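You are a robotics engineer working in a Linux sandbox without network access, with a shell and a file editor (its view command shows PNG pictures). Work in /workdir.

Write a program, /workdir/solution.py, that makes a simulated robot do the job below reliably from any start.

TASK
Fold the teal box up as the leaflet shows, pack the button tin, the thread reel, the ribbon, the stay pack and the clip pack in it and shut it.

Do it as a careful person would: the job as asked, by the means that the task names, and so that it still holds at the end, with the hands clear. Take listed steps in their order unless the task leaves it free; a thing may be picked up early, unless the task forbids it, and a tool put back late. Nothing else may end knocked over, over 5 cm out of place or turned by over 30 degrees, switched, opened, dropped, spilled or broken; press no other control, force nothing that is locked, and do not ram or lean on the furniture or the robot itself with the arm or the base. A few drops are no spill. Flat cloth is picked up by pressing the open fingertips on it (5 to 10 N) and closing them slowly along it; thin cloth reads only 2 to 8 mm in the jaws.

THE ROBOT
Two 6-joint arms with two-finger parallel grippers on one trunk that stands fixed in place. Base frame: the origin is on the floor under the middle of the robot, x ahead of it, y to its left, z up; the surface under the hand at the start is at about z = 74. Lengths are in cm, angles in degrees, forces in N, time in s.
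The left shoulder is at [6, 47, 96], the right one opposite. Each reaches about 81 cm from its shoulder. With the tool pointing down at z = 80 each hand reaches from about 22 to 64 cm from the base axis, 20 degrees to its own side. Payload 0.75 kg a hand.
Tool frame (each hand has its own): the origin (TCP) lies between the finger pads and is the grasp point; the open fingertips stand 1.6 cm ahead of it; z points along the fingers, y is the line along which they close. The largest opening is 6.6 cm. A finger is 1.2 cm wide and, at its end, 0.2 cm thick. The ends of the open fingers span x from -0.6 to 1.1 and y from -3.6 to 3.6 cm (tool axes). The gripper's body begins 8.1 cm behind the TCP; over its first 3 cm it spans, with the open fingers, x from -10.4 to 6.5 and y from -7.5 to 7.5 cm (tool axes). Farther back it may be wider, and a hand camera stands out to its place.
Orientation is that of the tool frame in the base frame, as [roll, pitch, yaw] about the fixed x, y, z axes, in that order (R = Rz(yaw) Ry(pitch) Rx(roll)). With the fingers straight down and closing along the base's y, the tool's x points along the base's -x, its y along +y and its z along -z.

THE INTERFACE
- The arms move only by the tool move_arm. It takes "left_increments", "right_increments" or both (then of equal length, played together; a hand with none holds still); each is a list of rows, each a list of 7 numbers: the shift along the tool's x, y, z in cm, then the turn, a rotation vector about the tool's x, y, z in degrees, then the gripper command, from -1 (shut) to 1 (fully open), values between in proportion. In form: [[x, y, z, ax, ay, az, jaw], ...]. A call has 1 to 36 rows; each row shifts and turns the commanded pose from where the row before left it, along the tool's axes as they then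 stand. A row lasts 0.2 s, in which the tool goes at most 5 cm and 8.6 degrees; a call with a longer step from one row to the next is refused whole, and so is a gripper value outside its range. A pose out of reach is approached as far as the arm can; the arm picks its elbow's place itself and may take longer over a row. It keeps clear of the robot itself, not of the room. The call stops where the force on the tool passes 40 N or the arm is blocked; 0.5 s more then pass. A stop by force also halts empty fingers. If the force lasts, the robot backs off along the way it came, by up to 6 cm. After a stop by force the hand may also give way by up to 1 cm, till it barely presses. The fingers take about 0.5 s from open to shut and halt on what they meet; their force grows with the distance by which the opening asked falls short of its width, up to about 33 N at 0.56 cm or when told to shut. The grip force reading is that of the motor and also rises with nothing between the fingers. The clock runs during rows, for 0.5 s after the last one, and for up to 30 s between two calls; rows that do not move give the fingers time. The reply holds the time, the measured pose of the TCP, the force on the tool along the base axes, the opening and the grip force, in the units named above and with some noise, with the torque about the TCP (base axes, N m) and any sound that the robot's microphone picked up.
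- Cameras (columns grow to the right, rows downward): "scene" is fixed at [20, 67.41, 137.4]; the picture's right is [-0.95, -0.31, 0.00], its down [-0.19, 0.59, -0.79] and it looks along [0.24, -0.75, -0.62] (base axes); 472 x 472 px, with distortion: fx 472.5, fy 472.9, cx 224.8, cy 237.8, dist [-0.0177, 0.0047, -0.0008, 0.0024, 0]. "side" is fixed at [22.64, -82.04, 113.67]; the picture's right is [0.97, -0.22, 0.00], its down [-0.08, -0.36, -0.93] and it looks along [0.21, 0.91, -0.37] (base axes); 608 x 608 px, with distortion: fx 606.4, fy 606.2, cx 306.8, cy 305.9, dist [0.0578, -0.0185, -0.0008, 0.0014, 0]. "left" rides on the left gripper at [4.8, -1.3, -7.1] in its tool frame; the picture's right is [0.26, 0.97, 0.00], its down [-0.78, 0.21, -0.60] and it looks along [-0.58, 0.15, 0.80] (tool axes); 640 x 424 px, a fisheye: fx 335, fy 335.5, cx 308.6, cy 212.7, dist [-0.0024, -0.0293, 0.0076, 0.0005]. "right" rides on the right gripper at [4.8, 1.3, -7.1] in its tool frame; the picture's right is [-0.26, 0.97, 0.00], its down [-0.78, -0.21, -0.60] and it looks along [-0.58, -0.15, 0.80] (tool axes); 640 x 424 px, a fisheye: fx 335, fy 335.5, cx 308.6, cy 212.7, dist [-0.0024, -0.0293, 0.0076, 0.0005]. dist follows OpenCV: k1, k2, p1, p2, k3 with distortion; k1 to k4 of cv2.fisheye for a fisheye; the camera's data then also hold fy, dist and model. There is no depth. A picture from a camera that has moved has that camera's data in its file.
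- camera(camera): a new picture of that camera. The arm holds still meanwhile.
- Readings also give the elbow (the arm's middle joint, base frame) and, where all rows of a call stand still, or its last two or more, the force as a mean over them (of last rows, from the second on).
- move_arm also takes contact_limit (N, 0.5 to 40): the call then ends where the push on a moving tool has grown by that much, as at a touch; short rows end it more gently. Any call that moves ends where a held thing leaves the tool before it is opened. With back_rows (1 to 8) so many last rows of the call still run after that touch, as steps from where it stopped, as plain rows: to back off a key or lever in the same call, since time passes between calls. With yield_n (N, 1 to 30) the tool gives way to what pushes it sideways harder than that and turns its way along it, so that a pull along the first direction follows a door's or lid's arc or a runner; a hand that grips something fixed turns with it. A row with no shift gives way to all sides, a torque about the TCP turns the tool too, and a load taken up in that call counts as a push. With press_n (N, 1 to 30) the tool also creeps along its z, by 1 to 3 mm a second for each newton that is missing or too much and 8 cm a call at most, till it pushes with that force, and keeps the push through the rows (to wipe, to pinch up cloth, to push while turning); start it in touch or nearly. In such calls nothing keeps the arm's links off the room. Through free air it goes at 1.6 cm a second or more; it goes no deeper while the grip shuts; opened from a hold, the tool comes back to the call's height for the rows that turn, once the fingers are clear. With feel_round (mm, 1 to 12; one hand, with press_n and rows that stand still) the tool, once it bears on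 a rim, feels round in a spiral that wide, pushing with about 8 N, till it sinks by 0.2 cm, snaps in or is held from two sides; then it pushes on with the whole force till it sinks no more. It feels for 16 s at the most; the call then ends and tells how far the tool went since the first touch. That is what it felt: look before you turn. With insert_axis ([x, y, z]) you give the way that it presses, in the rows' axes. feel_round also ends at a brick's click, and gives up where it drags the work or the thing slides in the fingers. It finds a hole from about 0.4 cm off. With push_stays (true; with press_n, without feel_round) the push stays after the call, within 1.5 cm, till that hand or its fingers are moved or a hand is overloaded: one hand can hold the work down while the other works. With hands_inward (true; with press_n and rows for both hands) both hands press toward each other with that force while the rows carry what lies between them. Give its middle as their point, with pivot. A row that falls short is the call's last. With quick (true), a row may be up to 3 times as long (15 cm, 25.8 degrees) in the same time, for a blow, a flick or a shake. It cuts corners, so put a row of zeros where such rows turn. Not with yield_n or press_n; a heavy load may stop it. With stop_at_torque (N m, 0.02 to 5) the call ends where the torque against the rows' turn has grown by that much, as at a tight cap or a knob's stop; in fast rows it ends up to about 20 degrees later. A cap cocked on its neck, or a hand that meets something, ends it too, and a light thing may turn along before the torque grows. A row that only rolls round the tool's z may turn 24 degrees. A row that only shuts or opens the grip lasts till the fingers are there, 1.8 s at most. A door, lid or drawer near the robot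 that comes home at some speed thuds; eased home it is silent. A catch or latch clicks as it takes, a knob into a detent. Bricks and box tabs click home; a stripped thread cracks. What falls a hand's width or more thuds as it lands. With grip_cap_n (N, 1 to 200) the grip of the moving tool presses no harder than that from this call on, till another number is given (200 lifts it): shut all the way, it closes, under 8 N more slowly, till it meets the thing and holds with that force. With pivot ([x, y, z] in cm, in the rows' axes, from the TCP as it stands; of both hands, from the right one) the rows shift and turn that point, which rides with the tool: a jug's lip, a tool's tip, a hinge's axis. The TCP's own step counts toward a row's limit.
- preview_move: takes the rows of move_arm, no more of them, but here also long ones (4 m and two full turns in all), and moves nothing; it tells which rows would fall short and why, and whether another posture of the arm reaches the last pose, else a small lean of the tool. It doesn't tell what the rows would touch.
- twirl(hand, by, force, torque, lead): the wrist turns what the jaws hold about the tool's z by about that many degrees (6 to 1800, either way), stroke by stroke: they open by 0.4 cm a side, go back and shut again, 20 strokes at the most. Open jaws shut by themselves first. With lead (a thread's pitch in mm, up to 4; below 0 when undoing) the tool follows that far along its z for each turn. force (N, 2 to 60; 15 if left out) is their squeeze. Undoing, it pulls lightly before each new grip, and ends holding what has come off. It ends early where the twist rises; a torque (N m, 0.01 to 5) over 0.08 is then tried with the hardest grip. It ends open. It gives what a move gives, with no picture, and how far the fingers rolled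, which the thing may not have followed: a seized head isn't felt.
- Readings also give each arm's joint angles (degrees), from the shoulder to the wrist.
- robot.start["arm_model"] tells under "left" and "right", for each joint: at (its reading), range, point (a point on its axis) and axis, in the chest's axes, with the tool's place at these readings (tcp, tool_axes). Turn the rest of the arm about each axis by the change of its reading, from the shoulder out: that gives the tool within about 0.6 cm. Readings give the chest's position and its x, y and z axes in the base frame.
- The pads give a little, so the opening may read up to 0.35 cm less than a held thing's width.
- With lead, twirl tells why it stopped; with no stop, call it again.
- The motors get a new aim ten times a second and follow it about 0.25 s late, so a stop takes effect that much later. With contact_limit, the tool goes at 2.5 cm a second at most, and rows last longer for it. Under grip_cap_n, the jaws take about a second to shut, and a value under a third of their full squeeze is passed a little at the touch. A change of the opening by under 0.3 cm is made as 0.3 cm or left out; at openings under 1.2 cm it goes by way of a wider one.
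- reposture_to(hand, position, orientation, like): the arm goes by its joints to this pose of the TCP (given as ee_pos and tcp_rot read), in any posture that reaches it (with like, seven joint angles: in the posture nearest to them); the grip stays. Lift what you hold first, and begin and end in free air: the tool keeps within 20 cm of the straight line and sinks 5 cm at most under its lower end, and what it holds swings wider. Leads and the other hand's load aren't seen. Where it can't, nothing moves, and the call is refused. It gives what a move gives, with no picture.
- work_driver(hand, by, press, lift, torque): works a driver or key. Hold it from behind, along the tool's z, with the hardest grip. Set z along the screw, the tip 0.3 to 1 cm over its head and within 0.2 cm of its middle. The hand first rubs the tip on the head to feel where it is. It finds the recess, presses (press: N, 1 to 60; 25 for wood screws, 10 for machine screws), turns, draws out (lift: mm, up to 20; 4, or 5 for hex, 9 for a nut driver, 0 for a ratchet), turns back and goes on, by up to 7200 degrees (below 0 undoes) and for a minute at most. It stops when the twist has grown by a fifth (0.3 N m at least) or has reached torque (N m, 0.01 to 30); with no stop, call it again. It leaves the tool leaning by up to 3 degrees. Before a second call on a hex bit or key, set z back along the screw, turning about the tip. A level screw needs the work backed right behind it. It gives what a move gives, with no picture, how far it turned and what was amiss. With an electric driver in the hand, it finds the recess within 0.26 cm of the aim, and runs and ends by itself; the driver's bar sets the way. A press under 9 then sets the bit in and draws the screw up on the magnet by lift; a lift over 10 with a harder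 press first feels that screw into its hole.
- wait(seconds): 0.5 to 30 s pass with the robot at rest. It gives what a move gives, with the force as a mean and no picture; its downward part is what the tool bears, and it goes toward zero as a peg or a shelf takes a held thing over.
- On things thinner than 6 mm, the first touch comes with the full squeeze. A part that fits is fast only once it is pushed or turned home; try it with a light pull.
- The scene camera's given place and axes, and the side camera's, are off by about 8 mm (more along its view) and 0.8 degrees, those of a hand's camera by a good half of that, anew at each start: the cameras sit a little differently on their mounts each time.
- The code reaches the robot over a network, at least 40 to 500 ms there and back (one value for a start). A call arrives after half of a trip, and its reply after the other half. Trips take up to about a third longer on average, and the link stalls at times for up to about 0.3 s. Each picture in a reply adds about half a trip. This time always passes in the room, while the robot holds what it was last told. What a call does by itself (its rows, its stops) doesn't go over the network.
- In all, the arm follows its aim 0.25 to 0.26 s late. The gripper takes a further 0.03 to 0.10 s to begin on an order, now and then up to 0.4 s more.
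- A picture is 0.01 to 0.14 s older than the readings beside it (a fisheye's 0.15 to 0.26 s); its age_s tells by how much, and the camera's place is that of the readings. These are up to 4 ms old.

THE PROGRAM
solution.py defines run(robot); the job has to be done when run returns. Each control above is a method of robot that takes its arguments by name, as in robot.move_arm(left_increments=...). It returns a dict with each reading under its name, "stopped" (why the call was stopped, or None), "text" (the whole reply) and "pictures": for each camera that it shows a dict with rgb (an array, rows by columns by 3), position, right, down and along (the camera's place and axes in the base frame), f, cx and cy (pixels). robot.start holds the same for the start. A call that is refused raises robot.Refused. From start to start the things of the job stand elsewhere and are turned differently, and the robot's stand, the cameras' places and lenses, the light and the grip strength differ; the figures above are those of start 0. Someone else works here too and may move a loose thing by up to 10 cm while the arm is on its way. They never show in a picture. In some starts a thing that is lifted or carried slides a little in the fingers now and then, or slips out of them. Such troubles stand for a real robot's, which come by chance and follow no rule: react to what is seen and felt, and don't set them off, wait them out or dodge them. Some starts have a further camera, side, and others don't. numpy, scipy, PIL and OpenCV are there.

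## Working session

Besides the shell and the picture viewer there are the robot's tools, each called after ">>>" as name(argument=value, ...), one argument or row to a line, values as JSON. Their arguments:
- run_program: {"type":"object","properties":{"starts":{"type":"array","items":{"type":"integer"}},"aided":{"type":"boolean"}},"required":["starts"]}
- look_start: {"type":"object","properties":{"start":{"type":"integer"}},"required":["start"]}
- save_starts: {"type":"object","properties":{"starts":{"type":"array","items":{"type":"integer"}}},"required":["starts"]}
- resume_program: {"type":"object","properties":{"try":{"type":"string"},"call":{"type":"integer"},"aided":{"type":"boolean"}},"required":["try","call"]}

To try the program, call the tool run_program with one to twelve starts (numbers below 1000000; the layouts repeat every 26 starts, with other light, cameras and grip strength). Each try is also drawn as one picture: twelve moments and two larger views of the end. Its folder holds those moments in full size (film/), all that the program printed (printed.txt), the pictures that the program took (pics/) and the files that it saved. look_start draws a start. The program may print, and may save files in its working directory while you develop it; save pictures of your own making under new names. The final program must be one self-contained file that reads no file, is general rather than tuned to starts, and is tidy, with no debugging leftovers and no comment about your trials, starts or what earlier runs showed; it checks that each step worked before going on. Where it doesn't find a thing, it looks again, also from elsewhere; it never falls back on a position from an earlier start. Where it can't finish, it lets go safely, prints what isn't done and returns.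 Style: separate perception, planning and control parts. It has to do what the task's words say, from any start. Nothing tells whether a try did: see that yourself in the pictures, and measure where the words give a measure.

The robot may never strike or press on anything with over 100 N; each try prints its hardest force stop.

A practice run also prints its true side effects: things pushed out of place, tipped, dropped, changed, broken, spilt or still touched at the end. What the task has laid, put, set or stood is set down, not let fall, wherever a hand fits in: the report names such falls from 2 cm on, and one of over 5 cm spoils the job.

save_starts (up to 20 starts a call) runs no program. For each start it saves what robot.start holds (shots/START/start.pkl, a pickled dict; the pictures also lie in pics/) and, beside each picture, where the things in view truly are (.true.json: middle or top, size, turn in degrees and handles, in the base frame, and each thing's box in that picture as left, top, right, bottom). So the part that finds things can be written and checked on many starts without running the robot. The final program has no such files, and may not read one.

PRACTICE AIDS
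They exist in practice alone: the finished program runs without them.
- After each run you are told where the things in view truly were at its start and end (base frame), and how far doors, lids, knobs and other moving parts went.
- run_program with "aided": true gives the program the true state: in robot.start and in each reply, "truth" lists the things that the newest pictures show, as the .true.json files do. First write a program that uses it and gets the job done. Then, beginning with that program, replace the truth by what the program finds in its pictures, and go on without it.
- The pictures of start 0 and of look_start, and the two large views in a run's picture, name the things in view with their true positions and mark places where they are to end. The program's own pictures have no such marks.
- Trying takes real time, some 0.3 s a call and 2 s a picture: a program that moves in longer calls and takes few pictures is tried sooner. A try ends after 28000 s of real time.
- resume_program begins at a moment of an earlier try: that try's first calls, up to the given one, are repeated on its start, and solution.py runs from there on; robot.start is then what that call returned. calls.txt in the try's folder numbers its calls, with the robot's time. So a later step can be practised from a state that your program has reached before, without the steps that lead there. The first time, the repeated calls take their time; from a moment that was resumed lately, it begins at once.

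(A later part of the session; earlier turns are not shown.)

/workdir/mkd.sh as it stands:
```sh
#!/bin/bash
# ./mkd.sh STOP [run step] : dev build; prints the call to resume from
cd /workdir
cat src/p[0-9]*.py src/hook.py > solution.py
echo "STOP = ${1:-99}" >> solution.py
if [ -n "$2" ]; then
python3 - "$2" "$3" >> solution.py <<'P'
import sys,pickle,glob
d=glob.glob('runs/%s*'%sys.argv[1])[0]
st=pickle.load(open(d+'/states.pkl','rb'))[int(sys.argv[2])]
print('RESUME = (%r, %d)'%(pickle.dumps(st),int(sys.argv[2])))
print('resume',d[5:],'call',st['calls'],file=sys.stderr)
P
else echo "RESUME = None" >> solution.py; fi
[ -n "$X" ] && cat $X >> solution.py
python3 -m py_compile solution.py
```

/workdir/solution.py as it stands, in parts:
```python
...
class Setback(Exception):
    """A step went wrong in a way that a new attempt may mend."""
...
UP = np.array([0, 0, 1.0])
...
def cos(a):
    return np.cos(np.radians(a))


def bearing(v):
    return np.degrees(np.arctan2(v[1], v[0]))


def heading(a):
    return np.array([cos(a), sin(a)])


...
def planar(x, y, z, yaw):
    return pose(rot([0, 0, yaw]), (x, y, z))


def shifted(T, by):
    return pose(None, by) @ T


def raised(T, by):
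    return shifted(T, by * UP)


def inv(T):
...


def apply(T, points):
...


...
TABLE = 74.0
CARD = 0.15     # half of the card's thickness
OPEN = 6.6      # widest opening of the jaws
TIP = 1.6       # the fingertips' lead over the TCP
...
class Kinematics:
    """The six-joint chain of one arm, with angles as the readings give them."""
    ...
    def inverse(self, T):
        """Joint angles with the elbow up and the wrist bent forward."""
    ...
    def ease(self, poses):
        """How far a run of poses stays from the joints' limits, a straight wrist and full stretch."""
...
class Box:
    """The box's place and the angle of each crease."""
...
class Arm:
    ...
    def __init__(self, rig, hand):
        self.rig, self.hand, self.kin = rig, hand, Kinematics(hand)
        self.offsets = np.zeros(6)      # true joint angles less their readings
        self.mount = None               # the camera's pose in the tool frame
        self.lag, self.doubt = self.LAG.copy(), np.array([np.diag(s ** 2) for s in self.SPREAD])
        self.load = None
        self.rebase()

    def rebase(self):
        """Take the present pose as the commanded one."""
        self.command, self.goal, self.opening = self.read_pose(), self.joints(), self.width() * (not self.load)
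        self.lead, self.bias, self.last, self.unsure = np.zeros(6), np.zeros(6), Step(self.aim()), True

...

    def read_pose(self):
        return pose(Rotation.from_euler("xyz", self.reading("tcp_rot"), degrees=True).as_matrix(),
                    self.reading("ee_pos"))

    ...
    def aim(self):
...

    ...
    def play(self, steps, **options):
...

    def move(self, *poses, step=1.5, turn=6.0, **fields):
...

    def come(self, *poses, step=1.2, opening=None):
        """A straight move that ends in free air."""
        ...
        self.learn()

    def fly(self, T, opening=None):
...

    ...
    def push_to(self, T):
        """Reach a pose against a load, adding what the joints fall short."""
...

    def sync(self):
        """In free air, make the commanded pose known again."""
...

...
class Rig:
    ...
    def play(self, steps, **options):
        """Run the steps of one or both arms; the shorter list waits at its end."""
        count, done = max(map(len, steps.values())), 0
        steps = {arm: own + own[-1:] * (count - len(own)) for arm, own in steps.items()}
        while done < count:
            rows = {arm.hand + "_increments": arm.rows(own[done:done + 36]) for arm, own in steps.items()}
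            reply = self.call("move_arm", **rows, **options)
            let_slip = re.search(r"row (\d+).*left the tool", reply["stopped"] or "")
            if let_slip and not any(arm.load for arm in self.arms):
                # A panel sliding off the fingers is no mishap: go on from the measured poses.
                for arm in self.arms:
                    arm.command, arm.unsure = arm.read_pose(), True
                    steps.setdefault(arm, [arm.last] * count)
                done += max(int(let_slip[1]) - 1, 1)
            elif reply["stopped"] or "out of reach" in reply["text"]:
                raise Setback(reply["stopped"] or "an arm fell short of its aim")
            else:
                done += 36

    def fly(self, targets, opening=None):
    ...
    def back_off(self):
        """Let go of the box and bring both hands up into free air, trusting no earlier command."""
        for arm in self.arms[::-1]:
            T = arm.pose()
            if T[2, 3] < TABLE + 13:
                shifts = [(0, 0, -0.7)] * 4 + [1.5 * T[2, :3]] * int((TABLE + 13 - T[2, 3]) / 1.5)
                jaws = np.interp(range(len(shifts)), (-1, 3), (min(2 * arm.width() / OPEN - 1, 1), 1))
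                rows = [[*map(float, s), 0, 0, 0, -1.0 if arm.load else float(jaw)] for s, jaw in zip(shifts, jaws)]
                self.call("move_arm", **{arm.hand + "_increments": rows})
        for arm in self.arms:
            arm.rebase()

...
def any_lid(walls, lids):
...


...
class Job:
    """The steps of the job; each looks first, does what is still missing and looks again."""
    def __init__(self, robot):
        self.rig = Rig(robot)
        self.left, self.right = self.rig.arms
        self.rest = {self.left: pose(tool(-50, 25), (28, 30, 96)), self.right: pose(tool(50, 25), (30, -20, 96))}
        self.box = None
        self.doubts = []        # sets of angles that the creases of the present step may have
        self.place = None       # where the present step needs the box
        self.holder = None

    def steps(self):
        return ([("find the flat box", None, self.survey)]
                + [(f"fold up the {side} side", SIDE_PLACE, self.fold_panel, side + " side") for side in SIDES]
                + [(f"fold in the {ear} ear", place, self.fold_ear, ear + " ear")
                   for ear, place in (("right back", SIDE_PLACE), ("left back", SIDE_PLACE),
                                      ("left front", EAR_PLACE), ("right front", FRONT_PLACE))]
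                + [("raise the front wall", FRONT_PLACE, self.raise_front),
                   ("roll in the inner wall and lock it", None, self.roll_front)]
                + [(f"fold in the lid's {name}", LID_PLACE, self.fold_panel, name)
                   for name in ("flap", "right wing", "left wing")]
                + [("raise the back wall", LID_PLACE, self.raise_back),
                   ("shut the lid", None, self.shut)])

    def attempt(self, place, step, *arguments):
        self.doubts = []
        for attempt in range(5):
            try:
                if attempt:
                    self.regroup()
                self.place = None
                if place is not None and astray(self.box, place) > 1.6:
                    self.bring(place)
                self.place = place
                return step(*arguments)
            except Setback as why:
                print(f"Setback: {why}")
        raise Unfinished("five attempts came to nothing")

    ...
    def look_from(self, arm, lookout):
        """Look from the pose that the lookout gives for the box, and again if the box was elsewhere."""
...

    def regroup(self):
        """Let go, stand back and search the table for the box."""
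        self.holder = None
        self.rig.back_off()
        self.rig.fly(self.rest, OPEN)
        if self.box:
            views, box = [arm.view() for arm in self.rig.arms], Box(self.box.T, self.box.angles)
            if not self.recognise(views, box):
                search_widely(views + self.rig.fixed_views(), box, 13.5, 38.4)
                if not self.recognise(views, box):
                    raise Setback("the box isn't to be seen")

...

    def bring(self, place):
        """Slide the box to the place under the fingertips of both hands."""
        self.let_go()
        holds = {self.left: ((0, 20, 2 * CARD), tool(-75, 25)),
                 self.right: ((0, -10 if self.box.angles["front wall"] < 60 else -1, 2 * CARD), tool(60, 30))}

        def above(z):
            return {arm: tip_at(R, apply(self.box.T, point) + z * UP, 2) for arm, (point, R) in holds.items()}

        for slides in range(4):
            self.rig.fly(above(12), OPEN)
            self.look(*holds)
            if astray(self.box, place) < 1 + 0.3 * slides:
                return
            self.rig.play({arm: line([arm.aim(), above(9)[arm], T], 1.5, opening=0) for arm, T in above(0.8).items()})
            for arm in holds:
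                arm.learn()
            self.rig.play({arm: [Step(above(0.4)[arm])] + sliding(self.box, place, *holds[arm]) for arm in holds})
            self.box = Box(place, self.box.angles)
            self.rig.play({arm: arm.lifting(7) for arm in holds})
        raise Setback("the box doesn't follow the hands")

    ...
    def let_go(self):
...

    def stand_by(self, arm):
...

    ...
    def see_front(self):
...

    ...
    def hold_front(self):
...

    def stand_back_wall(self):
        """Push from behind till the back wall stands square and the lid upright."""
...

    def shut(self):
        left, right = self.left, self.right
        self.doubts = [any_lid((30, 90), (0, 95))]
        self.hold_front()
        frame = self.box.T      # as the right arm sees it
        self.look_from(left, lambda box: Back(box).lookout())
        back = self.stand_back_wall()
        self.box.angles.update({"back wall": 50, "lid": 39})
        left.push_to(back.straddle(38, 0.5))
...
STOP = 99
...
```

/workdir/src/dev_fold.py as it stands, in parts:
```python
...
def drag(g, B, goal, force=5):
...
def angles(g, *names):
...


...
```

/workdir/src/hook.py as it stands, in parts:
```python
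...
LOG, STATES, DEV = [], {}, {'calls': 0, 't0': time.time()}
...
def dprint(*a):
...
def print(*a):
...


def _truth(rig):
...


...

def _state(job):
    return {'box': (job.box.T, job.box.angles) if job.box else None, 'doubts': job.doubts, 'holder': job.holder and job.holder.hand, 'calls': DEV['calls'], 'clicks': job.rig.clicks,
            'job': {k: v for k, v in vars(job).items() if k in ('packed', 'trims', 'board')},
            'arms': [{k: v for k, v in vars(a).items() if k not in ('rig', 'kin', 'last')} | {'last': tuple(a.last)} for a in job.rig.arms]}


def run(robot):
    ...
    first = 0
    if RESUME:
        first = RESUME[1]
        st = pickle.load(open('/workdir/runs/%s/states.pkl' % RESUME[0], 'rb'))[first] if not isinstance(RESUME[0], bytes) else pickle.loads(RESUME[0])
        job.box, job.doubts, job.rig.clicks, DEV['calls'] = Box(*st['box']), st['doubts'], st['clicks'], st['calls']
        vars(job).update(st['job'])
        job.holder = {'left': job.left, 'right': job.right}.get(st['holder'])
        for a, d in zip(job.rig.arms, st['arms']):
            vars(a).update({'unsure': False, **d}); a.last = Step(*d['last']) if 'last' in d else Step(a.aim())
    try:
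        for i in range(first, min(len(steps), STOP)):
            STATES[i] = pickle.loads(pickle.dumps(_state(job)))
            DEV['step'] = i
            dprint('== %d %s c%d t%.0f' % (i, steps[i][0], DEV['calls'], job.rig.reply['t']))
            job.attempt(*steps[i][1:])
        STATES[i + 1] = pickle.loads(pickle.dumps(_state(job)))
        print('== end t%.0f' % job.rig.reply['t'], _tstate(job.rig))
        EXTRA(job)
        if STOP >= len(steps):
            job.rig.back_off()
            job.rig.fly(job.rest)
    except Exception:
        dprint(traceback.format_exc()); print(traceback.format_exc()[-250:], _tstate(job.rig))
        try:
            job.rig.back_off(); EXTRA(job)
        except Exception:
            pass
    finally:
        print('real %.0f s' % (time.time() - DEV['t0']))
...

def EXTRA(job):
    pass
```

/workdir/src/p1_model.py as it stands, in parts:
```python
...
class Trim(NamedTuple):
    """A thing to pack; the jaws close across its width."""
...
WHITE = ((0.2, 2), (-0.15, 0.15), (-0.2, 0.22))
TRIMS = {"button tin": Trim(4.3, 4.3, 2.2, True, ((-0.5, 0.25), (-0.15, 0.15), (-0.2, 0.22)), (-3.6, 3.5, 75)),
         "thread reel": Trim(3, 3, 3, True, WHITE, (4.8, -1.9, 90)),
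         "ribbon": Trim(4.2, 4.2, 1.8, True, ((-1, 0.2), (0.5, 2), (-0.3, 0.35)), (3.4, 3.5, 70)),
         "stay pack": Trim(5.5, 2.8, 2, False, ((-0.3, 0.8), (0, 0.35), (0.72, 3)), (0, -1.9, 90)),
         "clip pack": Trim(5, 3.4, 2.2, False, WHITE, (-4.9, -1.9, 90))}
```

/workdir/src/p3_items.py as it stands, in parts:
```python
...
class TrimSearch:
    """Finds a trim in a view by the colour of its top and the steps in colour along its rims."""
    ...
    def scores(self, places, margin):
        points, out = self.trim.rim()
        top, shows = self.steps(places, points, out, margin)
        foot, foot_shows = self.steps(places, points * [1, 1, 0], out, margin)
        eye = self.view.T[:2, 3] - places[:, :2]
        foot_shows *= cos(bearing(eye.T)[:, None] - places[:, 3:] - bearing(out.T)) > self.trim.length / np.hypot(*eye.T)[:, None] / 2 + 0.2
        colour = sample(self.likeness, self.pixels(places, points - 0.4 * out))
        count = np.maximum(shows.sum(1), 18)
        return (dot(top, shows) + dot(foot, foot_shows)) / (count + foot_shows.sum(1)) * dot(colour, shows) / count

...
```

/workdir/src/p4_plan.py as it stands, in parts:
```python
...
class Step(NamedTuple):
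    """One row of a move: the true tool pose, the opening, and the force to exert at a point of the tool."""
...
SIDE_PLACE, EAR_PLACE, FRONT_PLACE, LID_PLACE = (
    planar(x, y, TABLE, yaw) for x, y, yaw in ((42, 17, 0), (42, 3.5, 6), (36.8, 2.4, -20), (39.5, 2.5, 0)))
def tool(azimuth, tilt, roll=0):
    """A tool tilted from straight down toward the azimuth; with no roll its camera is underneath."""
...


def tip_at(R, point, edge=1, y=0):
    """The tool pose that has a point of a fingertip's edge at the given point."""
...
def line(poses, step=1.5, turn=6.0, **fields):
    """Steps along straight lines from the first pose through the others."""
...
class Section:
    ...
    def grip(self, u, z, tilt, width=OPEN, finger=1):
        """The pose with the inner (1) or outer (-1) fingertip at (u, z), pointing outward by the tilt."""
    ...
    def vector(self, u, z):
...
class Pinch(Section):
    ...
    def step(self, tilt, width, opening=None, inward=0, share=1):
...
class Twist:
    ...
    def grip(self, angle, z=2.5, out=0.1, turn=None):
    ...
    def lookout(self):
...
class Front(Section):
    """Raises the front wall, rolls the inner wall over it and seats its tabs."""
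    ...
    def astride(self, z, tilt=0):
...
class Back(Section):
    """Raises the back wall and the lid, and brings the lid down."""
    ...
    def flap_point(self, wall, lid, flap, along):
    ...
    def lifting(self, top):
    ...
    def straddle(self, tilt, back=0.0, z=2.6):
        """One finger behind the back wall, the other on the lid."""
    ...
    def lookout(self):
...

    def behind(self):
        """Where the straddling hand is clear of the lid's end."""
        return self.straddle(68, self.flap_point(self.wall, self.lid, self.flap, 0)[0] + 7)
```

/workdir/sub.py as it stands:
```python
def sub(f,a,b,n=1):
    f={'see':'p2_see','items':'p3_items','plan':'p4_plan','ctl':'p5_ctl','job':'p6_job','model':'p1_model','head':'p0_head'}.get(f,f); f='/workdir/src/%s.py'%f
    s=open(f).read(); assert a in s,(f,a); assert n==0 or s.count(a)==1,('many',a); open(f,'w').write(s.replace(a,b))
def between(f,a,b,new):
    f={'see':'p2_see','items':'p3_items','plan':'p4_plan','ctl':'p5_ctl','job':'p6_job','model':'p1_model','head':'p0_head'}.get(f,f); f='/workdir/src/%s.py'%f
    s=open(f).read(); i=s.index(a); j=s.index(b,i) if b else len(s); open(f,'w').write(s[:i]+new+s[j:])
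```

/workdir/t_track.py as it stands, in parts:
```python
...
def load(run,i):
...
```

View /workdir/v/t.png

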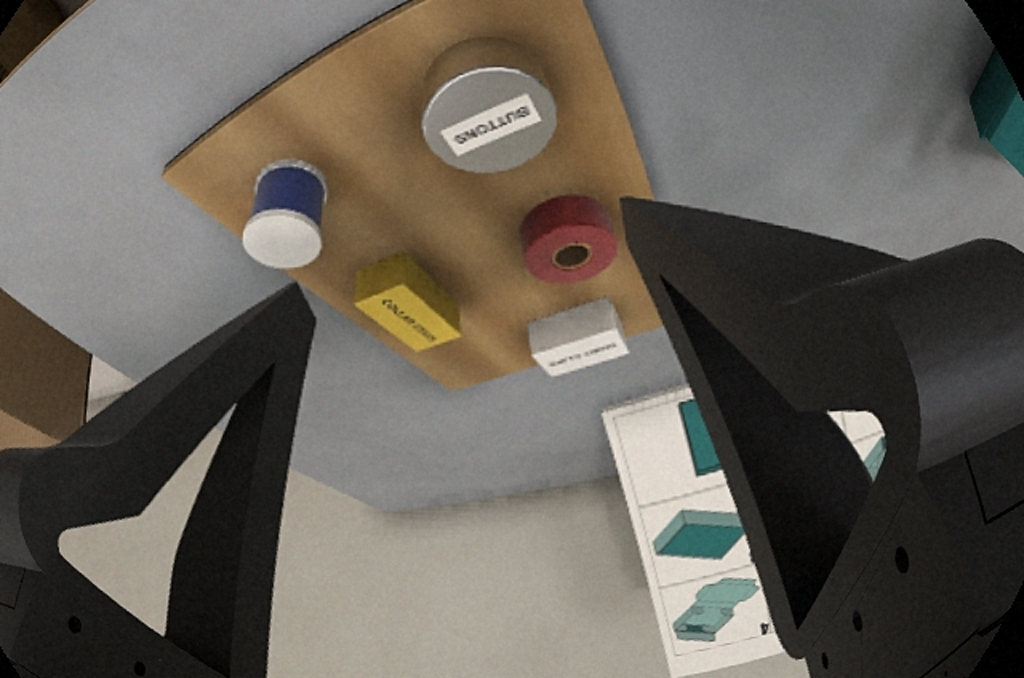

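```bash
cd /workdir; cat > e.py <<'E'
from sub import sub, between
sub('model','''Trim(4.3, 4.3, 2.2, True, ((-0.5, 0.25),''','''Trim(4.3, 4.3, 2.2, True, ((-0.6, 0.45),''')
sub('model','Trim(3, 3, 3, True','Trim(3.05, 3.05, 3, True')
sub('model','Trim(4.2, 4.2, 1.8, True','Trim(4.03, 4.03, 1.8, True')
sub('items','''        foot_shows *= cos(bearing(eye.T)[:, None] - places[:, 3:] - bearing(out.T)) > self.trim.length / np.hypot(*eye.T)[:, None] / 2 + 0.2
''','''        facing = cos(bearing(eye.T)[:, None] - places[:, 3:] - bearing(out.T))
        foot_shows *= (facing - 0.2) * np.hypot(*eye.T)[:, None] > self.trim.length / 2
''')
between('plan','''    def behind(self):''',None,'''    def behind(self):
        """Where the straddling hand is clear of the lid's end."""
        return self.straddle(68, self.flap_point(self.wall, self.lid, self.flap, 0)[0] + 7)

    def tuck(self, lid, ahead, below, push=0):
        """One fingertip on the lid, the other ahead of the flap's crease and below the lid's plane."""
        crease, along, out = self.flap_point(90, lid, 0, 0), heading(90 + lid), heading(lid)
        rear, front = crease - 2.4 * along + CARD * out, crease + ahead * along - below * out
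        width = np.linalg.norm(rear - front)
        return Step(self.grip(*rear, -bearing(rear - front), width), width, self.vector(push, 0), (0, -width / 2, TIP))

    def tucking(self, keys):
        return [self.tuck(*key) for a, b in zip(keys, keys[1:])
                for key in np.linspace(a, b, int(np.max(np.abs(np.subtract(b, a)) / [1, 0.25, 0.2, 1])) + 2)[1:]]


class Grasp:
    """Holds a trim by its sides, with the hand leaning for reach and for its camera's view."""
    TILT, CLEAR = 28, 6.2

    def __init__(self, trim, foot, azimuth):
        self.trim, self.foot, self.azimuth = trim, foot, azimuth

    @classmethod
    def best(cls, trim, T, kin, obstacles):
        """The grasp at which the arm is at ease and the fingers have room."""
        def merit(grasp):
            fingers = apply(grasp.pose(), [(0, k * (trim.width / 2 + 1), TIP) for k in (-1, 1)])
            room = min([2, *(np.linalg.norm((fingers - point)[:, :2], axis=1).min() for point in obstacles)])
            return min(kin.ease([grasp.pose(), grasp.pose(6)]), 15) + 6 * room - 0.03 * abs(grasp.azimuth - 55)

        azimuths = np.arange(-60, 141, 10) if trim.round else bearing(T[:2, 0]) + np.array([-180, 0, 180])
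        return max((cls(trim, T[:3, 3], azimuth) for azimuth in azimuths), key=merit)

    @classmethod
    def in_slot(cls, trim, box, y=None):
        x, slot_y, azimuth = trim.slot
        return cls(trim, apply(box.T, (x, slot_y if y is None else y, CARD)), azimuth + bearing(box.T[:2, 0]))

    def pose(self, back=0):
        return tip_at(tool(self.azimuth, self.TILT), self.foot + 0.48 * self.trim.height * UP) @ pose(None, -back * UP)

    def aloft(self):
        """The pose at which the trim clears the box's walls."""
        return raised(self.pose(), TABLE + self.CLEAR - self.foot[2])

    def releasing(self, width):
        return [Step(self.pose(), width + 0.9)] * 4 + line([self.pose(), self.pose(7)], 1)
''')
sub('ctl','''            if let_slip and not any(arm.load for arm in self.arms):''','''            if let_slip and not any(arm.load for arm in steps):''')
sub('ctl','''        """Take the present pose as the commanded one."""
''','''        """Take the present pose as the commanded one."""
        self.load = self.load if self.load and self.grips(self.load.trim) else None
''')
sub('ctl','''    def read_pose(self):''','''    def grips(self, trim):
        return abs(self.width() - trim.width) < 0.55

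    def read_pose(self):''')
sub('ctl','''        self.load = None
        self.rebase()''','''        self.load = None                # the grasp by which a trim was picked up
        self.rebase()''')
sub('ctl','''            T = arm.pose()
            if T[2, 3] < TABLE + 13:
                shifts = [(0, 0, -0.7)] * 4 + [1.5 * T[2, :3]] * int((TABLE + 13 - T[2, 3]) / 1.5)
''','''            T = arm.pose()
            rise = TABLE + (7.5 if arm.load else 13) - T[2, 3]
            if rise > 0:
                shifts = [(0, 0, -0.7 * (not arm.load))] * 4 + [1.5 * T[2, :3]] * int(rise / 1.5)
''')
sub('job','''        self.holder = None

    def steps''','''        self.holder = None
        self.trims = {}         # where each trim was seen last

    def steps''')
sub('job','''                + [("raise the back wall", LID_PLACE, self.raise_back),
                   ("shut the lid", None, self.shut)])''','''                + [("raise the back wall", LID_PLACE, self.raise_back)]
                + [(f"pack the {name}", LID_PLACE, self.pack, name) for name in TRIMS]
                + [("shut the lid", None, self.shut)])''')
between('job','''    def regroup(self):''','''        if self.box:''','''    def withdraw(self):
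        """Let go of the box, put back what is in the hand and stand back."""
        self.holder = None
        self.rig.back_off()
        if self.right.load:
            self.right.sync()
            self.set_down(self.right.load)
        self.rig.fly(self.rest, OPEN)

    def regroup(self):
        """Stand back and search the table for the box."""
        self.withdraw()
''')
sub('job','''                    self.bring(place)
''','''                    (self.drag if self.box.angles["inner wall"] > 80 else self.slide)(place)
''')
sub('job','''    def bring(self, place):''','''    def drag(self, place):
        """Take the box to the place by its locked front wall."""
        arm, goal = self.right, Front(Box(place)).astride(3, -10)
        self.stand_by(self.left)
        self.let_go()
        front = self.see_front()
        arm.come(front.astride(8, -10), front.astride(3, -10), opening=3.5)
        arm.play([Step(arm.aim(), 0)] * 6, grip_cap_n=14)
        arm.play(line([arm.aim(), goal], 0.6, 1.5) + [Step(goal)] * 2 + [Step(goal, 3)] * 3 + line([goal, raised(goal, 6)]))
        self.box = Box(place, self.box.angles)

    def slide(self, place):''')
sub('job','''        holds = {self.left: ((0, 20, 2 * CARD), tool(-75, 25)),
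                 self.right: ((0, -10 if self.box.angles["front wall"] < 60 else -1, 2 * CARD), tool(60, 30))}
''','''        holds = {self.left: ((0, 20, 2 * CARD), tool(-75, 25)), self.right: ((0, -10, 2 * CARD), tool(60, 30))}
''')
between('job','''    def shut(self):''',None,'''    # Packing

    def spot(self, name, view, middle, reach):
        T, score = TrimSearch(view, TRIMS[name]).find(middle, reach)
        if score > 0.45:
            self.trims[name] = T
        return score > 0.45

    def search_for(self, name):
        """Look over the table from one pose after another, noting every trim that shows."""
        for azimuth, x, y in ((20, 39, -32), (60, 41, -18), (-20, 38, -42), (10, 30, -24), (30, 48, -34)):
            self.right.fly(pose(tool(azimuth, 5), (x, y, TABLE + 19)), OPEN)
            view = self.right.view()
            if name in [n for n in TRIMS if self.spot(n, view, (*heading(azimuth) * 6 + (x, y), TABLE + 0.5), 19)]:
                return
        raise Setback(f"the {name} isn't to be seen")

    def pick_up(self, name):
        arm, trim = self.right, TRIMS[name]
        for _ in range(4):
            if name not in self.trims:
                self.search_for(name)
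            others = [point for n, T in self.trims.items() if n != name for point in apply(T, TRIMS[n].rim()[0])]
            aimed = Grasp.best(trim, self.trims.pop(name), arm.kin, others)
            arm.fly(aimed.pose(8), OPEN)
            arm.come(aimed.pose(6))
            if self.spot(name, arm.view(), aimed.foot, 6):
                grasp = Grasp.best(trim, self.trims[name], arm.kin, others)
                if np.linalg.norm(grasp.foot - aimed.foot) < 1.5:
                    break
        else:
            raise Setback(f"the {name} isn't where it seemed to be")
        arm.come(grasp.pose(5), grasp.pose(), step=0.8, opening=min(trim.width + 2, OPEN))
        arm.play([Step(grasp.pose(), 0)] * 8, grip_cap_n=7)
        del self.trims[name]
        if not arm.grips(trim):
            raise Setback(f"the {name} isn't between the fingers")
        arm.load = grasp
        arm.move(grasp.aloft(), step=1)

    def set_down(self, grasp):
        arm = self.right
        arm.come(grasp.aloft())
        arm.move(raised(grasp.pose(), 1), step=1)
        arm.move(grasp.pose(), step=0.3)
        arm.load = None
        arm.play(grasp.releasing(arm.width()))

    def look_inside(self):
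        """The names of the trims that lie on the box's floor."""
        self.look_from(self.right, lambda box: box.T @ tip_at(tool(90, 8), (0, -4.5, 15)))
        view, inside = self.right.view(), []
        for name, trim in TRIMS.items():
            if self.spot(name, view, apply(self.box.T, (0, 0, 2 * CARD)), 9):
                rim = apply(inv(self.box.T) @ self.trims[name], trim.rim()[0])
                inside += [name] * bool((np.abs(rim).max(0) < (8.9, 6.4, 4.2)).all())
        return inside

    def pack(self, name):
        arm, trim = self.right, TRIMS[name]
        self.stand_by(self.left)
        if name in self.look_inside():
            return
        self.pick_up(name)
        arm.come(Grasp.in_slot(trim, self.box, -12).aloft(), step=2)
        self.set_down(Grasp.in_slot(trim, self.box))
        if name not in self.look_inside():
            raise Setback(f"the {name} doesn't lie in the box")

    # Shutting

    def shut(self):
        left, right = self.left, self.right
        self.doubts = [any_lid((30, 90), (0, 95))]
        self.hold_front()
        self.look_from(left, lambda box: Back(box).lookout())
        back = self.stand_back_wall()
        left.push_to(back.straddle(38, 0.3, 2.8))
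        left.bias[0] = 0
        left.play([Step(left.aim())] * 2)
        T = right.pose()
        right.play([Step(T)] + [Step(raised(T, 0.6))] * 3 + line([raised(T, 0.6), shifted(T, back.vector(-7, 2))]))
        self.holder = None
        self.box.angles.update({"back wall": 90, "lid": 62})
        self.doubts, doubts = [any_lid((90, 90), (45, 75))], self.doubts
        self.see_front()
        self.doubts, lid = doubts, Back(self.box)
        self.box.angles.update({"back wall": 50, "lid": 39})
        start = (70, 3.4, 2.2, 0)
        right.come(raised(lid.tuck(*start).T, 6), raised(lid.tuck(*start).T, 3))
        right.move(lid.tuck(*start).T, step=0.4, opening=lid.tuck(*start).opening)
        for keys in ([start, (70, 1.3, 2.3, 0), (71, 0, 2.3, 2.5), (72, -1, 2.3, 3.5)],
                     [(72, -1, 2.3, 3.5), (78, -0.9, 2.3, 3.5)],
                     [(78, -0.9, 2.3, 3.5), (81, -0.3, 1.5, 3), (83, 0.9, 0.9, 0)],
                     [(83, 0.9, 0.9, 0), (83, 3.5, 0.9, 0), (90.5, 3.5, 0.9, 0)]):
            steps = lid.tucking(keys)
            brace = [Step(left.aim(), force=-np.array(s.force), contact=(0, -OPEN / 2, TIP)) for s in steps]
            self.rig.play({right: steps, left: brace}, grip_cap_n=200)
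        left.bias *= 0
        left.move(shifted(left.pose(), back.vector(3, 4)))
        right.play(right.lifting(6))
        self.stand_by(left)
        self.box.angles.update({"back wall": 88, "lid": 92, "flap": 88})
        self.see_front()
        if self.box.angles["back wall"] + self.box.angles["lid"] < 174:
            raise Setback("the lid doesn't stay shut")


def run(robot):
    job = Job(robot)
    steps = job.steps()
    for done, (_, *step) in enumerate(steps):
        try:
            job.attempt(*step)
        except Unfinished as why:
            print(f"Not done ({why}):", "; ".join(what for what, *_ in steps[done:]))
            break
    for _ in range(3):
        try:
            return job.withdraw()
        except Setback as why:
            print(f"Setback: {why}")
''')
E
python3 e.py
python3 - <<'E'
import re
s=open('/workdir/src/hook.py').read()
s=s.replace('''        if STOP >= len(steps):
            job.rig.back_off()
            job.rig.fly(job.rest)''','''        if STOP >= len(steps):
            job.withdraw()''')
s=s.replace('''def _state(job):''','''_find = TrimSearch.find
def find(self, middle, reach):
    T, score = _find(self, middle, reach)
    name = [n for n in TRIMS if TRIMS[n] is self.trim][0]
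    d = _truth(DEV['job'].rig).get(name)
    if score > 0.3:
        dprint('     #%d %s %.2f @%.1f %.1f %.1f' % (self.view.id, name[:6], score, *T[:3, 3]), '' if d is None else 'err %.2f %.2f %.2f tilt %s' % (*(T[:3, 3] + UP * self.trim.height / 2 - d['centre']), d.get('tilt')))
    return T, score
TrimSearch.find = find

_regroup = Job.regroup
def regroup(self):
    DEV['setbacks'] = DEV.get('setbacks', 0) + 1
    if DEV['setbacks'] > MOST:
        raise RuntimeError('too many setbacks')
    _regroup(self)
Job.regroup = regroup


def _state(job):''')
s=s.replace("k not in ('rig', 'kin', 'last')","k not in ('rig', 'kin', 'last', 'load')").replace("{'unsure': False, **d}","{'unsure': False, **d, 'load': None}")
s=s.replace("        for i in range(first, min(len(steps), STOP)):\n","        for i in range(first, min(len(steps), STOP)):\n            if i in SKIP:\n                continue\n")
s=s.replace("def EXTRA(job):","SKIP = ()\ndef EXTRA(job):")
open('/workdir/src/hook.py','w').write(s)
s=open('/workdir/mkd.sh').read()
s=s.replace('echo "STOP = ${1:-99}" >> solution.py','echo "STOP = ${1:-99}; MOST = ${M:-2}; SKIP = (${SKIP})" >> solution.py')
open('/workdir/mkd.sh','w').write(s)
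E
cat > t_pack.py <<'E'
exec(open('dv.py').read()); exec(open('src/p4_plan.py').read())
kin=Kinematics('right'); box=Box(LID_PLACE)
for n,t in TRIMS.items():
    g=Grasp.in_slot(t,box); print(n,'slot',['%.0f'%kin.ease([T]) for T in (g.pose(),g.aloft(),g.pose(7))],kin.inverse(g.pose()).round())
print('look',kin.ease([box.T@tip_at(tool(90,8),(0,-4.5,15))]))
for az,x,y in ((20, 39, -32), (60, 41, -18), (-20, 38, -42), (10, 30, -24), (30, 48, -34)): print('%.0f'%kin.ease([pose(tool(az,5),(x,y,93))]),end=' ')
print()
for s in range(26):
    t=json.load(open(glob.glob('shots/%d/pics/*scene.true.json'%s)[0])); t=t['things'] if isinstance(t,dict) else t; d={x['name']:x for x in t}
    o=''
    for n,tr in TRIMS.items():
        if n not in d: o+='|   -    '; continue
        T=planar(*d[n]['centre'][:2],74.8,d[n]['yaw']); g=Grasp.best(tr,T,kin,[])
        path=[x.T for x in line([g.pose(8),g.pose(),g.aloft(),Grasp.in_slot(tr,box,-12).aloft(),Grasp.in_slot(tr,box).aloft()])]
        o+='|%4.0f %3.0f'%(g.azimuth,kin.ease(path))
    if s%3==0 or '-' in o: print(s,o)
lid=Back(box)
for k in ((70,3.4,2.2),(70,1.3,2.3),(72,-1,2.3),(78,-.9,2.3),(81,-.3,1.5),(83,.9,.9),(83,3.5,.9),(90.5,3.5,.9)):
    s=lid.tuck(*k); B=inv(box.T)@s.T
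    print(k,'w%.1f tilt %.0f'%(s.opening,np.degrees(np.arctan2(B[1,2],-B[2,2]))),apply(B,[(.36,s.opening/2,TIP),(.36,-s.opening/2,TIP)])[:,1:].ravel(),'%.0f'%kin.ease([s.T]))
print(kin.ease([Front(box).astride(3,-10)]),kin.ease([Front(Box(FRONT_PLACE)).astride(3,-10)]))
T=inv(box.T)@lid.straddle(38,.3,2.8); print(apply(T,[(.36,3.3,TIP),(.36,-3.3,TIP)]))
E
python3 t_pack.py
```

```text
button tin slot ['21', '28', '33'] [ 58.  49.  75.  16.  30. -29.]
thread reel slot ['17', '23', '28'] [ 45.  53.  66.  29.  44. -63.]
ribbon slot ['14', '20', '26'] [ 53.  56.  60.  13.  37. -26.]
stay pack slot ['23', '29', '33'] [ 48.  47.  78.  31.  37. -64.]
clip pack slot ['27', '34', '39'] [ 53.  43.  88.  34.  31. -64.]
look 20.537235602596482
64 51 58 60 54 
0 |  70  20|  60  17|  60  20| 170  10|  80  24
1 |  80  22|  70  23|  60  18| -21  -5|  69  34
2 |  70  16|  70  23|  60  18| -17  -4|  73  32
3 |  70  17|  70  23|  60  20| -25  -3|  65  33
4 |  70  20|  60  20|  60  20|   8  -5|  98  13
6 |  70  17|  60  18|  60  19| 176   4|  86  26
7 |  70  18|  60  19|  60  20| 186  -0|  96  19
9 |  70  16|  60  17|  60  18| 164   9|  74  34
10 |  80  21|  60  18|  70  20| 195  -7| 105  27
12 |  80  22|  70  21|  60  15| -14  -3|  76  31
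13 |  80  22|  70  20|  60  18| -32  -4|  58  34
14 |  80  22|  70  22|  60  15| -18  -6|  72  34
15 |  80  22|  70  20|  70  20| 171  10|  81  30
16 |  70  18|  60  19|  60  19| 187  -0|  97  18
17 |  70  16|  60  18|  60  16| 186  -1|  96  23
18 |  70  17|  60  19|  60  18| 178   3|  88  26
19 |  80  20|  70  17|  70  20| -18  -4|  72  34
21 |  70  20|  60  17|  60  20| -22  -3|  68  31
22 |  70  19|  60  21|  60  18| 191  -4| 101  19
24 |  80  22|  70  19|  70  20| -16  -3|  74  32
(70, 3.4, 2.2) w6.3 tilt 2 [-3.52  8.87 -9.77  8.64] 25
(70, 1.3, 2.3) w4.4 tilt 14 [-3.52  8.87 -7.83  7.83] 30
(72, -1, 2.3) w2.8 tilt 42 [-3.66  8.48 -5.75  6.58] 34
(78, -0.9, 2.3) w2.9 tilt 47 [-4.    7.27 -5.97  5.19] 32
(81, -0.3, 1.5) w2.7 tilt 29 [-4.12  6.66 -6.45  5.36] 32
(83, 0.9, 0.9) w3.5 tilt 11 [-4.18  6.25 -7.59  5.61] 27
(83, 3.5, 0.9) w6.0 tilt 3 [ -4.18   6.25 -10.17   5.92] 25
(90.5, 3.5, 0.9) w6.0 tilt 11 [ -4.29   4.69 -10.18   3.58] 27
25.696042505189553 31.842195196847875
[[-0.    8.11  2.8 ]
 [-0.    2.91  6.86]]
```

```bash
cd /workdir; cat > e.py <<'E'
from sub import sub, between
between('plan','''class Grasp:''',None,'''class Grasp(NamedTuple):
    """Holds a trim, standing on the point foot, by its sides."""
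    trim: Trim
    foot: np.ndarray
    azimuth: float
    tilt: float

    def pose(self, back=0):
        return tip_at(tool(self.azimuth, self.tilt), self.foot + 0.48 * self.trim.height * UP) @ pose(None, -back * UP)

    def aloft(self):
        """The pose at which the trim clears the box's walls."""
        return raised(self.pose(), TABLE + 6.2 - self.foot[2])

    def in_slot(self, box):
        x, y, azimuth = self.trim.slot
        return self._replace(foot=apply(box.T, (x, y, CARD)), azimuth=azimuth + bearing(box.T[:2, 0]))

    def before(self, box):
        """The pose in front of the box from which the trim goes straight to its slot."""
        return shifted(self.in_slot(box).aloft(), -(12 + self.trim.slot[1]) * box.T[:3, 1])

    def releasing(self, width):
        return [Step(self.pose(), width + 0.9)] * 4 + line([self.pose(), self.pose(7)], 1)


def best_grasp(trim, T, box, kin, obstacles):
    """The grasp at which the arm is at ease, here and in the box, and the fingers have room."""
    def merit(grasp):
        fingers = apply(grasp.pose(), [(0, k * (trim.width / 2 + 1), TIP) for k in (-1, 1)])
        room = min([2, *(np.linalg.norm((fingers - point)[:, :2], axis=1).min() for point in obstacles)])
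        way = line([grasp.pose(8), grasp.pose(), grasp.aloft(), grasp.before(box), grasp.in_slot(box).pose()], 9, 25)
        return min(kin.ease([step.T for step in way]), 15) + 6 * room + 0.1 * grasp.tilt - 0.02 * abs(grasp.azimuth - 70)

    azimuths = np.arange(-50, 131, 15) if trim.round else bearing(T[:2, 0]) + np.array([-180, 0, 180])
    return max((Grasp(trim, T[:3, 3], azimuth, tilt) for azimuth in azimuths for tilt in (4, 12, 20, 28)), key=merit)
''')
sub('job','Grasp.best(trim, self.trims.pop(name), arm.kin, others)','best_grasp(trim, self.trims.pop(name), self.box, arm.kin, others)')
sub('job','Grasp.best(trim, self.trims[name], arm.kin, others)','aimed.moved_to(self.trims[name])')
sub('plan','''    def in_slot(self, box):''','''    def moved_to(self, T):
        turn = (bearing(T[:2, 0]) - self.azimuth + 90) % 180 - 90
        return self._replace(foot=T[:3, 3], azimuth=self.azimuth + turn * (not self.trim.round))

    def in_slot(self, box):''')
sub('job','''                if np.linalg.norm(grasp.foot - aimed.foot) < 1.5:''','''                if np.linalg.norm(grasp.foot - aimed.foot) < 1.5 and abs(grasp.azimuth - aimed.azimuth) < 12:''')
sub('job','''        arm, trim = self.right, TRIMS[name]
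        self.stand_by(self.left)
        if name in self.look_inside():
            return
        self.pick_up(name)
        arm.come(Grasp.in_slot(trim, self.box, -12).aloft(), step=2)
        self.set_down(Grasp.in_slot(trim, self.box))
''','''        self.stand_by(self.left)
        if name in self.look_inside():
            return
        self.pick_up(name)
        self.right.come(self.right.load.before(self.box), step=2)
        self.set_down(self.right.load.in_slot(self.box))
''')
E
python3 e.py
cat > t_pack.py <<'E'
exec(open('dv.py').read()); exec(open('src/p4_plan.py').read())
kin=Kinematics('right'); box=Box(LID_PLACE)
for s in range(0,26,2):
    t=json.load(open(glob.glob('shots/%d/pics/*scene.true.json'%s)[0])); t=t['things'] if isinstance(t,dict) else t; d={x['name']:x for x in t}
    o='';t0=time.time()
    for n,tr in TRIMS.items():
        if n not in d: o+='|   -    '; continue
        T=planar(*d[n]['centre'][:2],74.8,d[n]['yaw']); g=best_grasp(tr,T,box,kin,[])
        path=[x.T for x in line([g.pose(8),g.pose(),g.aloft(),g.before(box),g.in_slot(box).aloft(),g.in_slot(box).pose()])]
        o+='|%4.0f %2d %3.0f'%(g.azimuth,g.tilt,kin.ease(path))
    print(s,o,'%.1f'%(time.time()-t0))
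E
python3 t_pack.py; ./mkd.sh 99 061_start0 13
```

```text
0 |  70 28  20|  70 28  17|  70 28  14| -10 20  18|  80 28  24 0.2
2 |  70 28  16|  70 28  17|  70 28  14| -17 20  15|  73 28  27 0.2
4 |  70 28  20|  70 28  17|  70 28  14|   8 20  18|  98 28  13 0.2
6 |  70 28  17|  70 28  17|  70 28  14|  -4 12  16|  86 28  26 0.2
8 |  85 28  21|  70 28  17|  70 28  14|   1 12  16|  91 28  27 0.3
10 |  85 28  21|  70 28  17|  70 28  14|  15 12  16| 105 28  27 0.2
12 |  85 28  21|  70 28  17|  70 28  14| -14 20  17|  76 28  27 0.2
14 |  85 28  21|  70 28  17|  70 28  14| -18 12  16|  72 28  27 0.2
16 |  70 28  18|  70 28  17|  70 28  14|   7 12  16|  97 28  18 0.2
18 |  70 28  17|  70 28  17|  70 28  14|  -2 12  16|  88 28  26 0.2
20 |  85 28  21|  70 28  17|  70 28  14|  -9 12  16|  81 28  27 0.2
22 |  70 28  19|  70 28  17|  70 28  14|  11 12  16| 101 28  19 0.2
24 |  85 28  21|  70 28  17|  70 28  14| -16 20  18|  74 28  27 0.2resume 061_start0 call 347
```

```bash
cd /workdir; M=1 ./mkd.sh 99 061_start0 13
```

```text
resume 061_start0 call 347
```

>>> resume_program(
  try="061_start0",
  call=347,
  aided=true,
)

```text
start 0: the program ran to its end; ended at 1137 s after 126 calls; force stops 1, the hardest at 47 N; side effects: none; picture: runs/062_start0/film.png
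truly, at the start (base frame, cm): teal box middle [41.4, 3.2, 74.1], turned 11.0 degrees; button tin middle [41.2, -25.0, 75.9], turned -100.0 degrees; teal box inside top [41.4, 3.4, 74.3], turned 11.0 degrees; thread reel middle [39.7, -33.4, 76.3], turned -100.0 degrees; ribbon middle [49.6, -26.4, 75.7], turned -100.0 degrees; stay pack middle [48.4, -34.7, 75.8], turned -10.0 degrees; clip pack middle [57.6, -30.0, 75.9], turned -100.0 degrees; teal box left side middle [29.7, 0.9, 74.1], turned to 0.0 degrees (shut 90.0, open 0.0); teal box left front ear middle [31.7, -9.1, 74.1], turned to -0.0 degrees (shut 90.0, open 0.0); teal box left back ear middle [27.8, 10.6, 74.1], turned to 0.0 degrees (shut 90.0, open 0.0); teal box front wall middle [43.3, -6.5, 74.1], turned to -0.0 degrees (shut 90.0, open 0.0); teal box wall top middle [43.8, -9.0, 74.1], turned to -0.0 degrees (shut 90.0, open 0.0); teal box back wall middle [39.4, 13.0, 74.1], turned to -0.0 degrees (shut 90.0, open 0.0); teal box inner wall middle [44.3, -11.5, 74.1], turned to 0.0 degrees (shut 90.0, open 0.0); teal box left lid wing middle [26.8, 20.3, 74.1], turned to 0.0 degrees (shut 90.0, open 0.0); trim board middle [48.9, -30.5, 74.4], turned -100.0 degrees
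truly, at the end (base frame, cm): teal box middle [39.1, 1.0, 74.1], turned -4.0 degrees; button tin middle [35.4, 4.2, 75.4], turned -99.0 degrees; teal box inside top [39.2, 1.2, 74.3], turned -4.0 degrees; thread reel middle [43.5, -1.4, 75.8], turned -82.0 degrees; ribbon middle [42.7, 4.3, 75.2], turned -101.0 degrees; stay pack middle [39.0, -1.1, 75.3], turned 86.0 degrees; clip pack middle [34.0, -0.9, 75.4], turned -93.0 degrees; teal box wall top middle [38.7, -6.3, 78.7], turned to 79.4 degrees (shut 90.0, open 0.0); teal box left front ear middle [31.9, -5.9, 76.4], turned to 89.6 degrees (shut 90.0, open 0.0); teal box front wall middle [38.6, -6.6, 76.4], turned to 89.5 degrees (shut 90.0, open 0.0); teal box inner wall middle [38.7, -5.9, 76.6], turned to 99.6 degrees (shut 90.0, open 0.0); teal box lid flap middle [38.7, -5.5, 76.9], turned to 86.9 degrees (shut 90.0, open 0.0); teal box left lid wing middle [30.0, 2.0, 77.0], turned to 92.1 degrees (shut 90.0, open 0.0); teal box left back ear middle [32.5, 8.8, 76.4], turned to 89.5 degrees (shut 90.0, open 0.0); teal box left side middle [29.5, 1.7, 76.4], turned to 89.1 degrees (shut 90.0, open 0.0); teal box lid middle [39.2, 1.7, 78.7], turned to 92.6 degrees (shut 90.0, open 0.0)
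truly, parts that move: teal box left side turns from 90 (shut) to 0 (open) degrees: 0 at the start, 0 to 89.1 on the way, 89.1 at the end; teal box left front ear turns from 90 (shut) to 0 (open) degrees: -0 at the start, -0 to 89.6 on the way, 89.6 at the end; teal box left back ear turns from 90 (shut) to 0 (open) degrees: 0 at the start, 0 to 90.1 on the way, 89.5 at the end; teal box front wall turns from 90 (shut) to 0 (open) degrees: -0 at the start, -0 to 89.6 on the way, 89.5 at the end; teal box wall top turns from 90 (shut) to 0 (open) degrees: -0 at the start, -0 to 79.4 on the way, 79.4 at the end; teal box back wall turns from 90 (shut) to 0 (open) degrees: -0 at the start, -0.1 to 90.6 on the way, 87.2 at the end; teal box inner wall turns from 90 (shut) to 0 (open) degrees: 0 at the start, 0 to 99.8 on the way, 99.6 at the end; teal box left lid wing turns from 90 (shut) to 0 (open) degrees: 0 at the start, 0 to 157.8 on the way, 92.1 at the end
c437 s18 Setback: the box doesn't look as expected
c470 s18 == end t1128 39.1 1.0 -4.0 FW90 WT79 IW100 L93 FL87 LFE90 LW92 RS89 RW94
c473 s18 real 794 s
```

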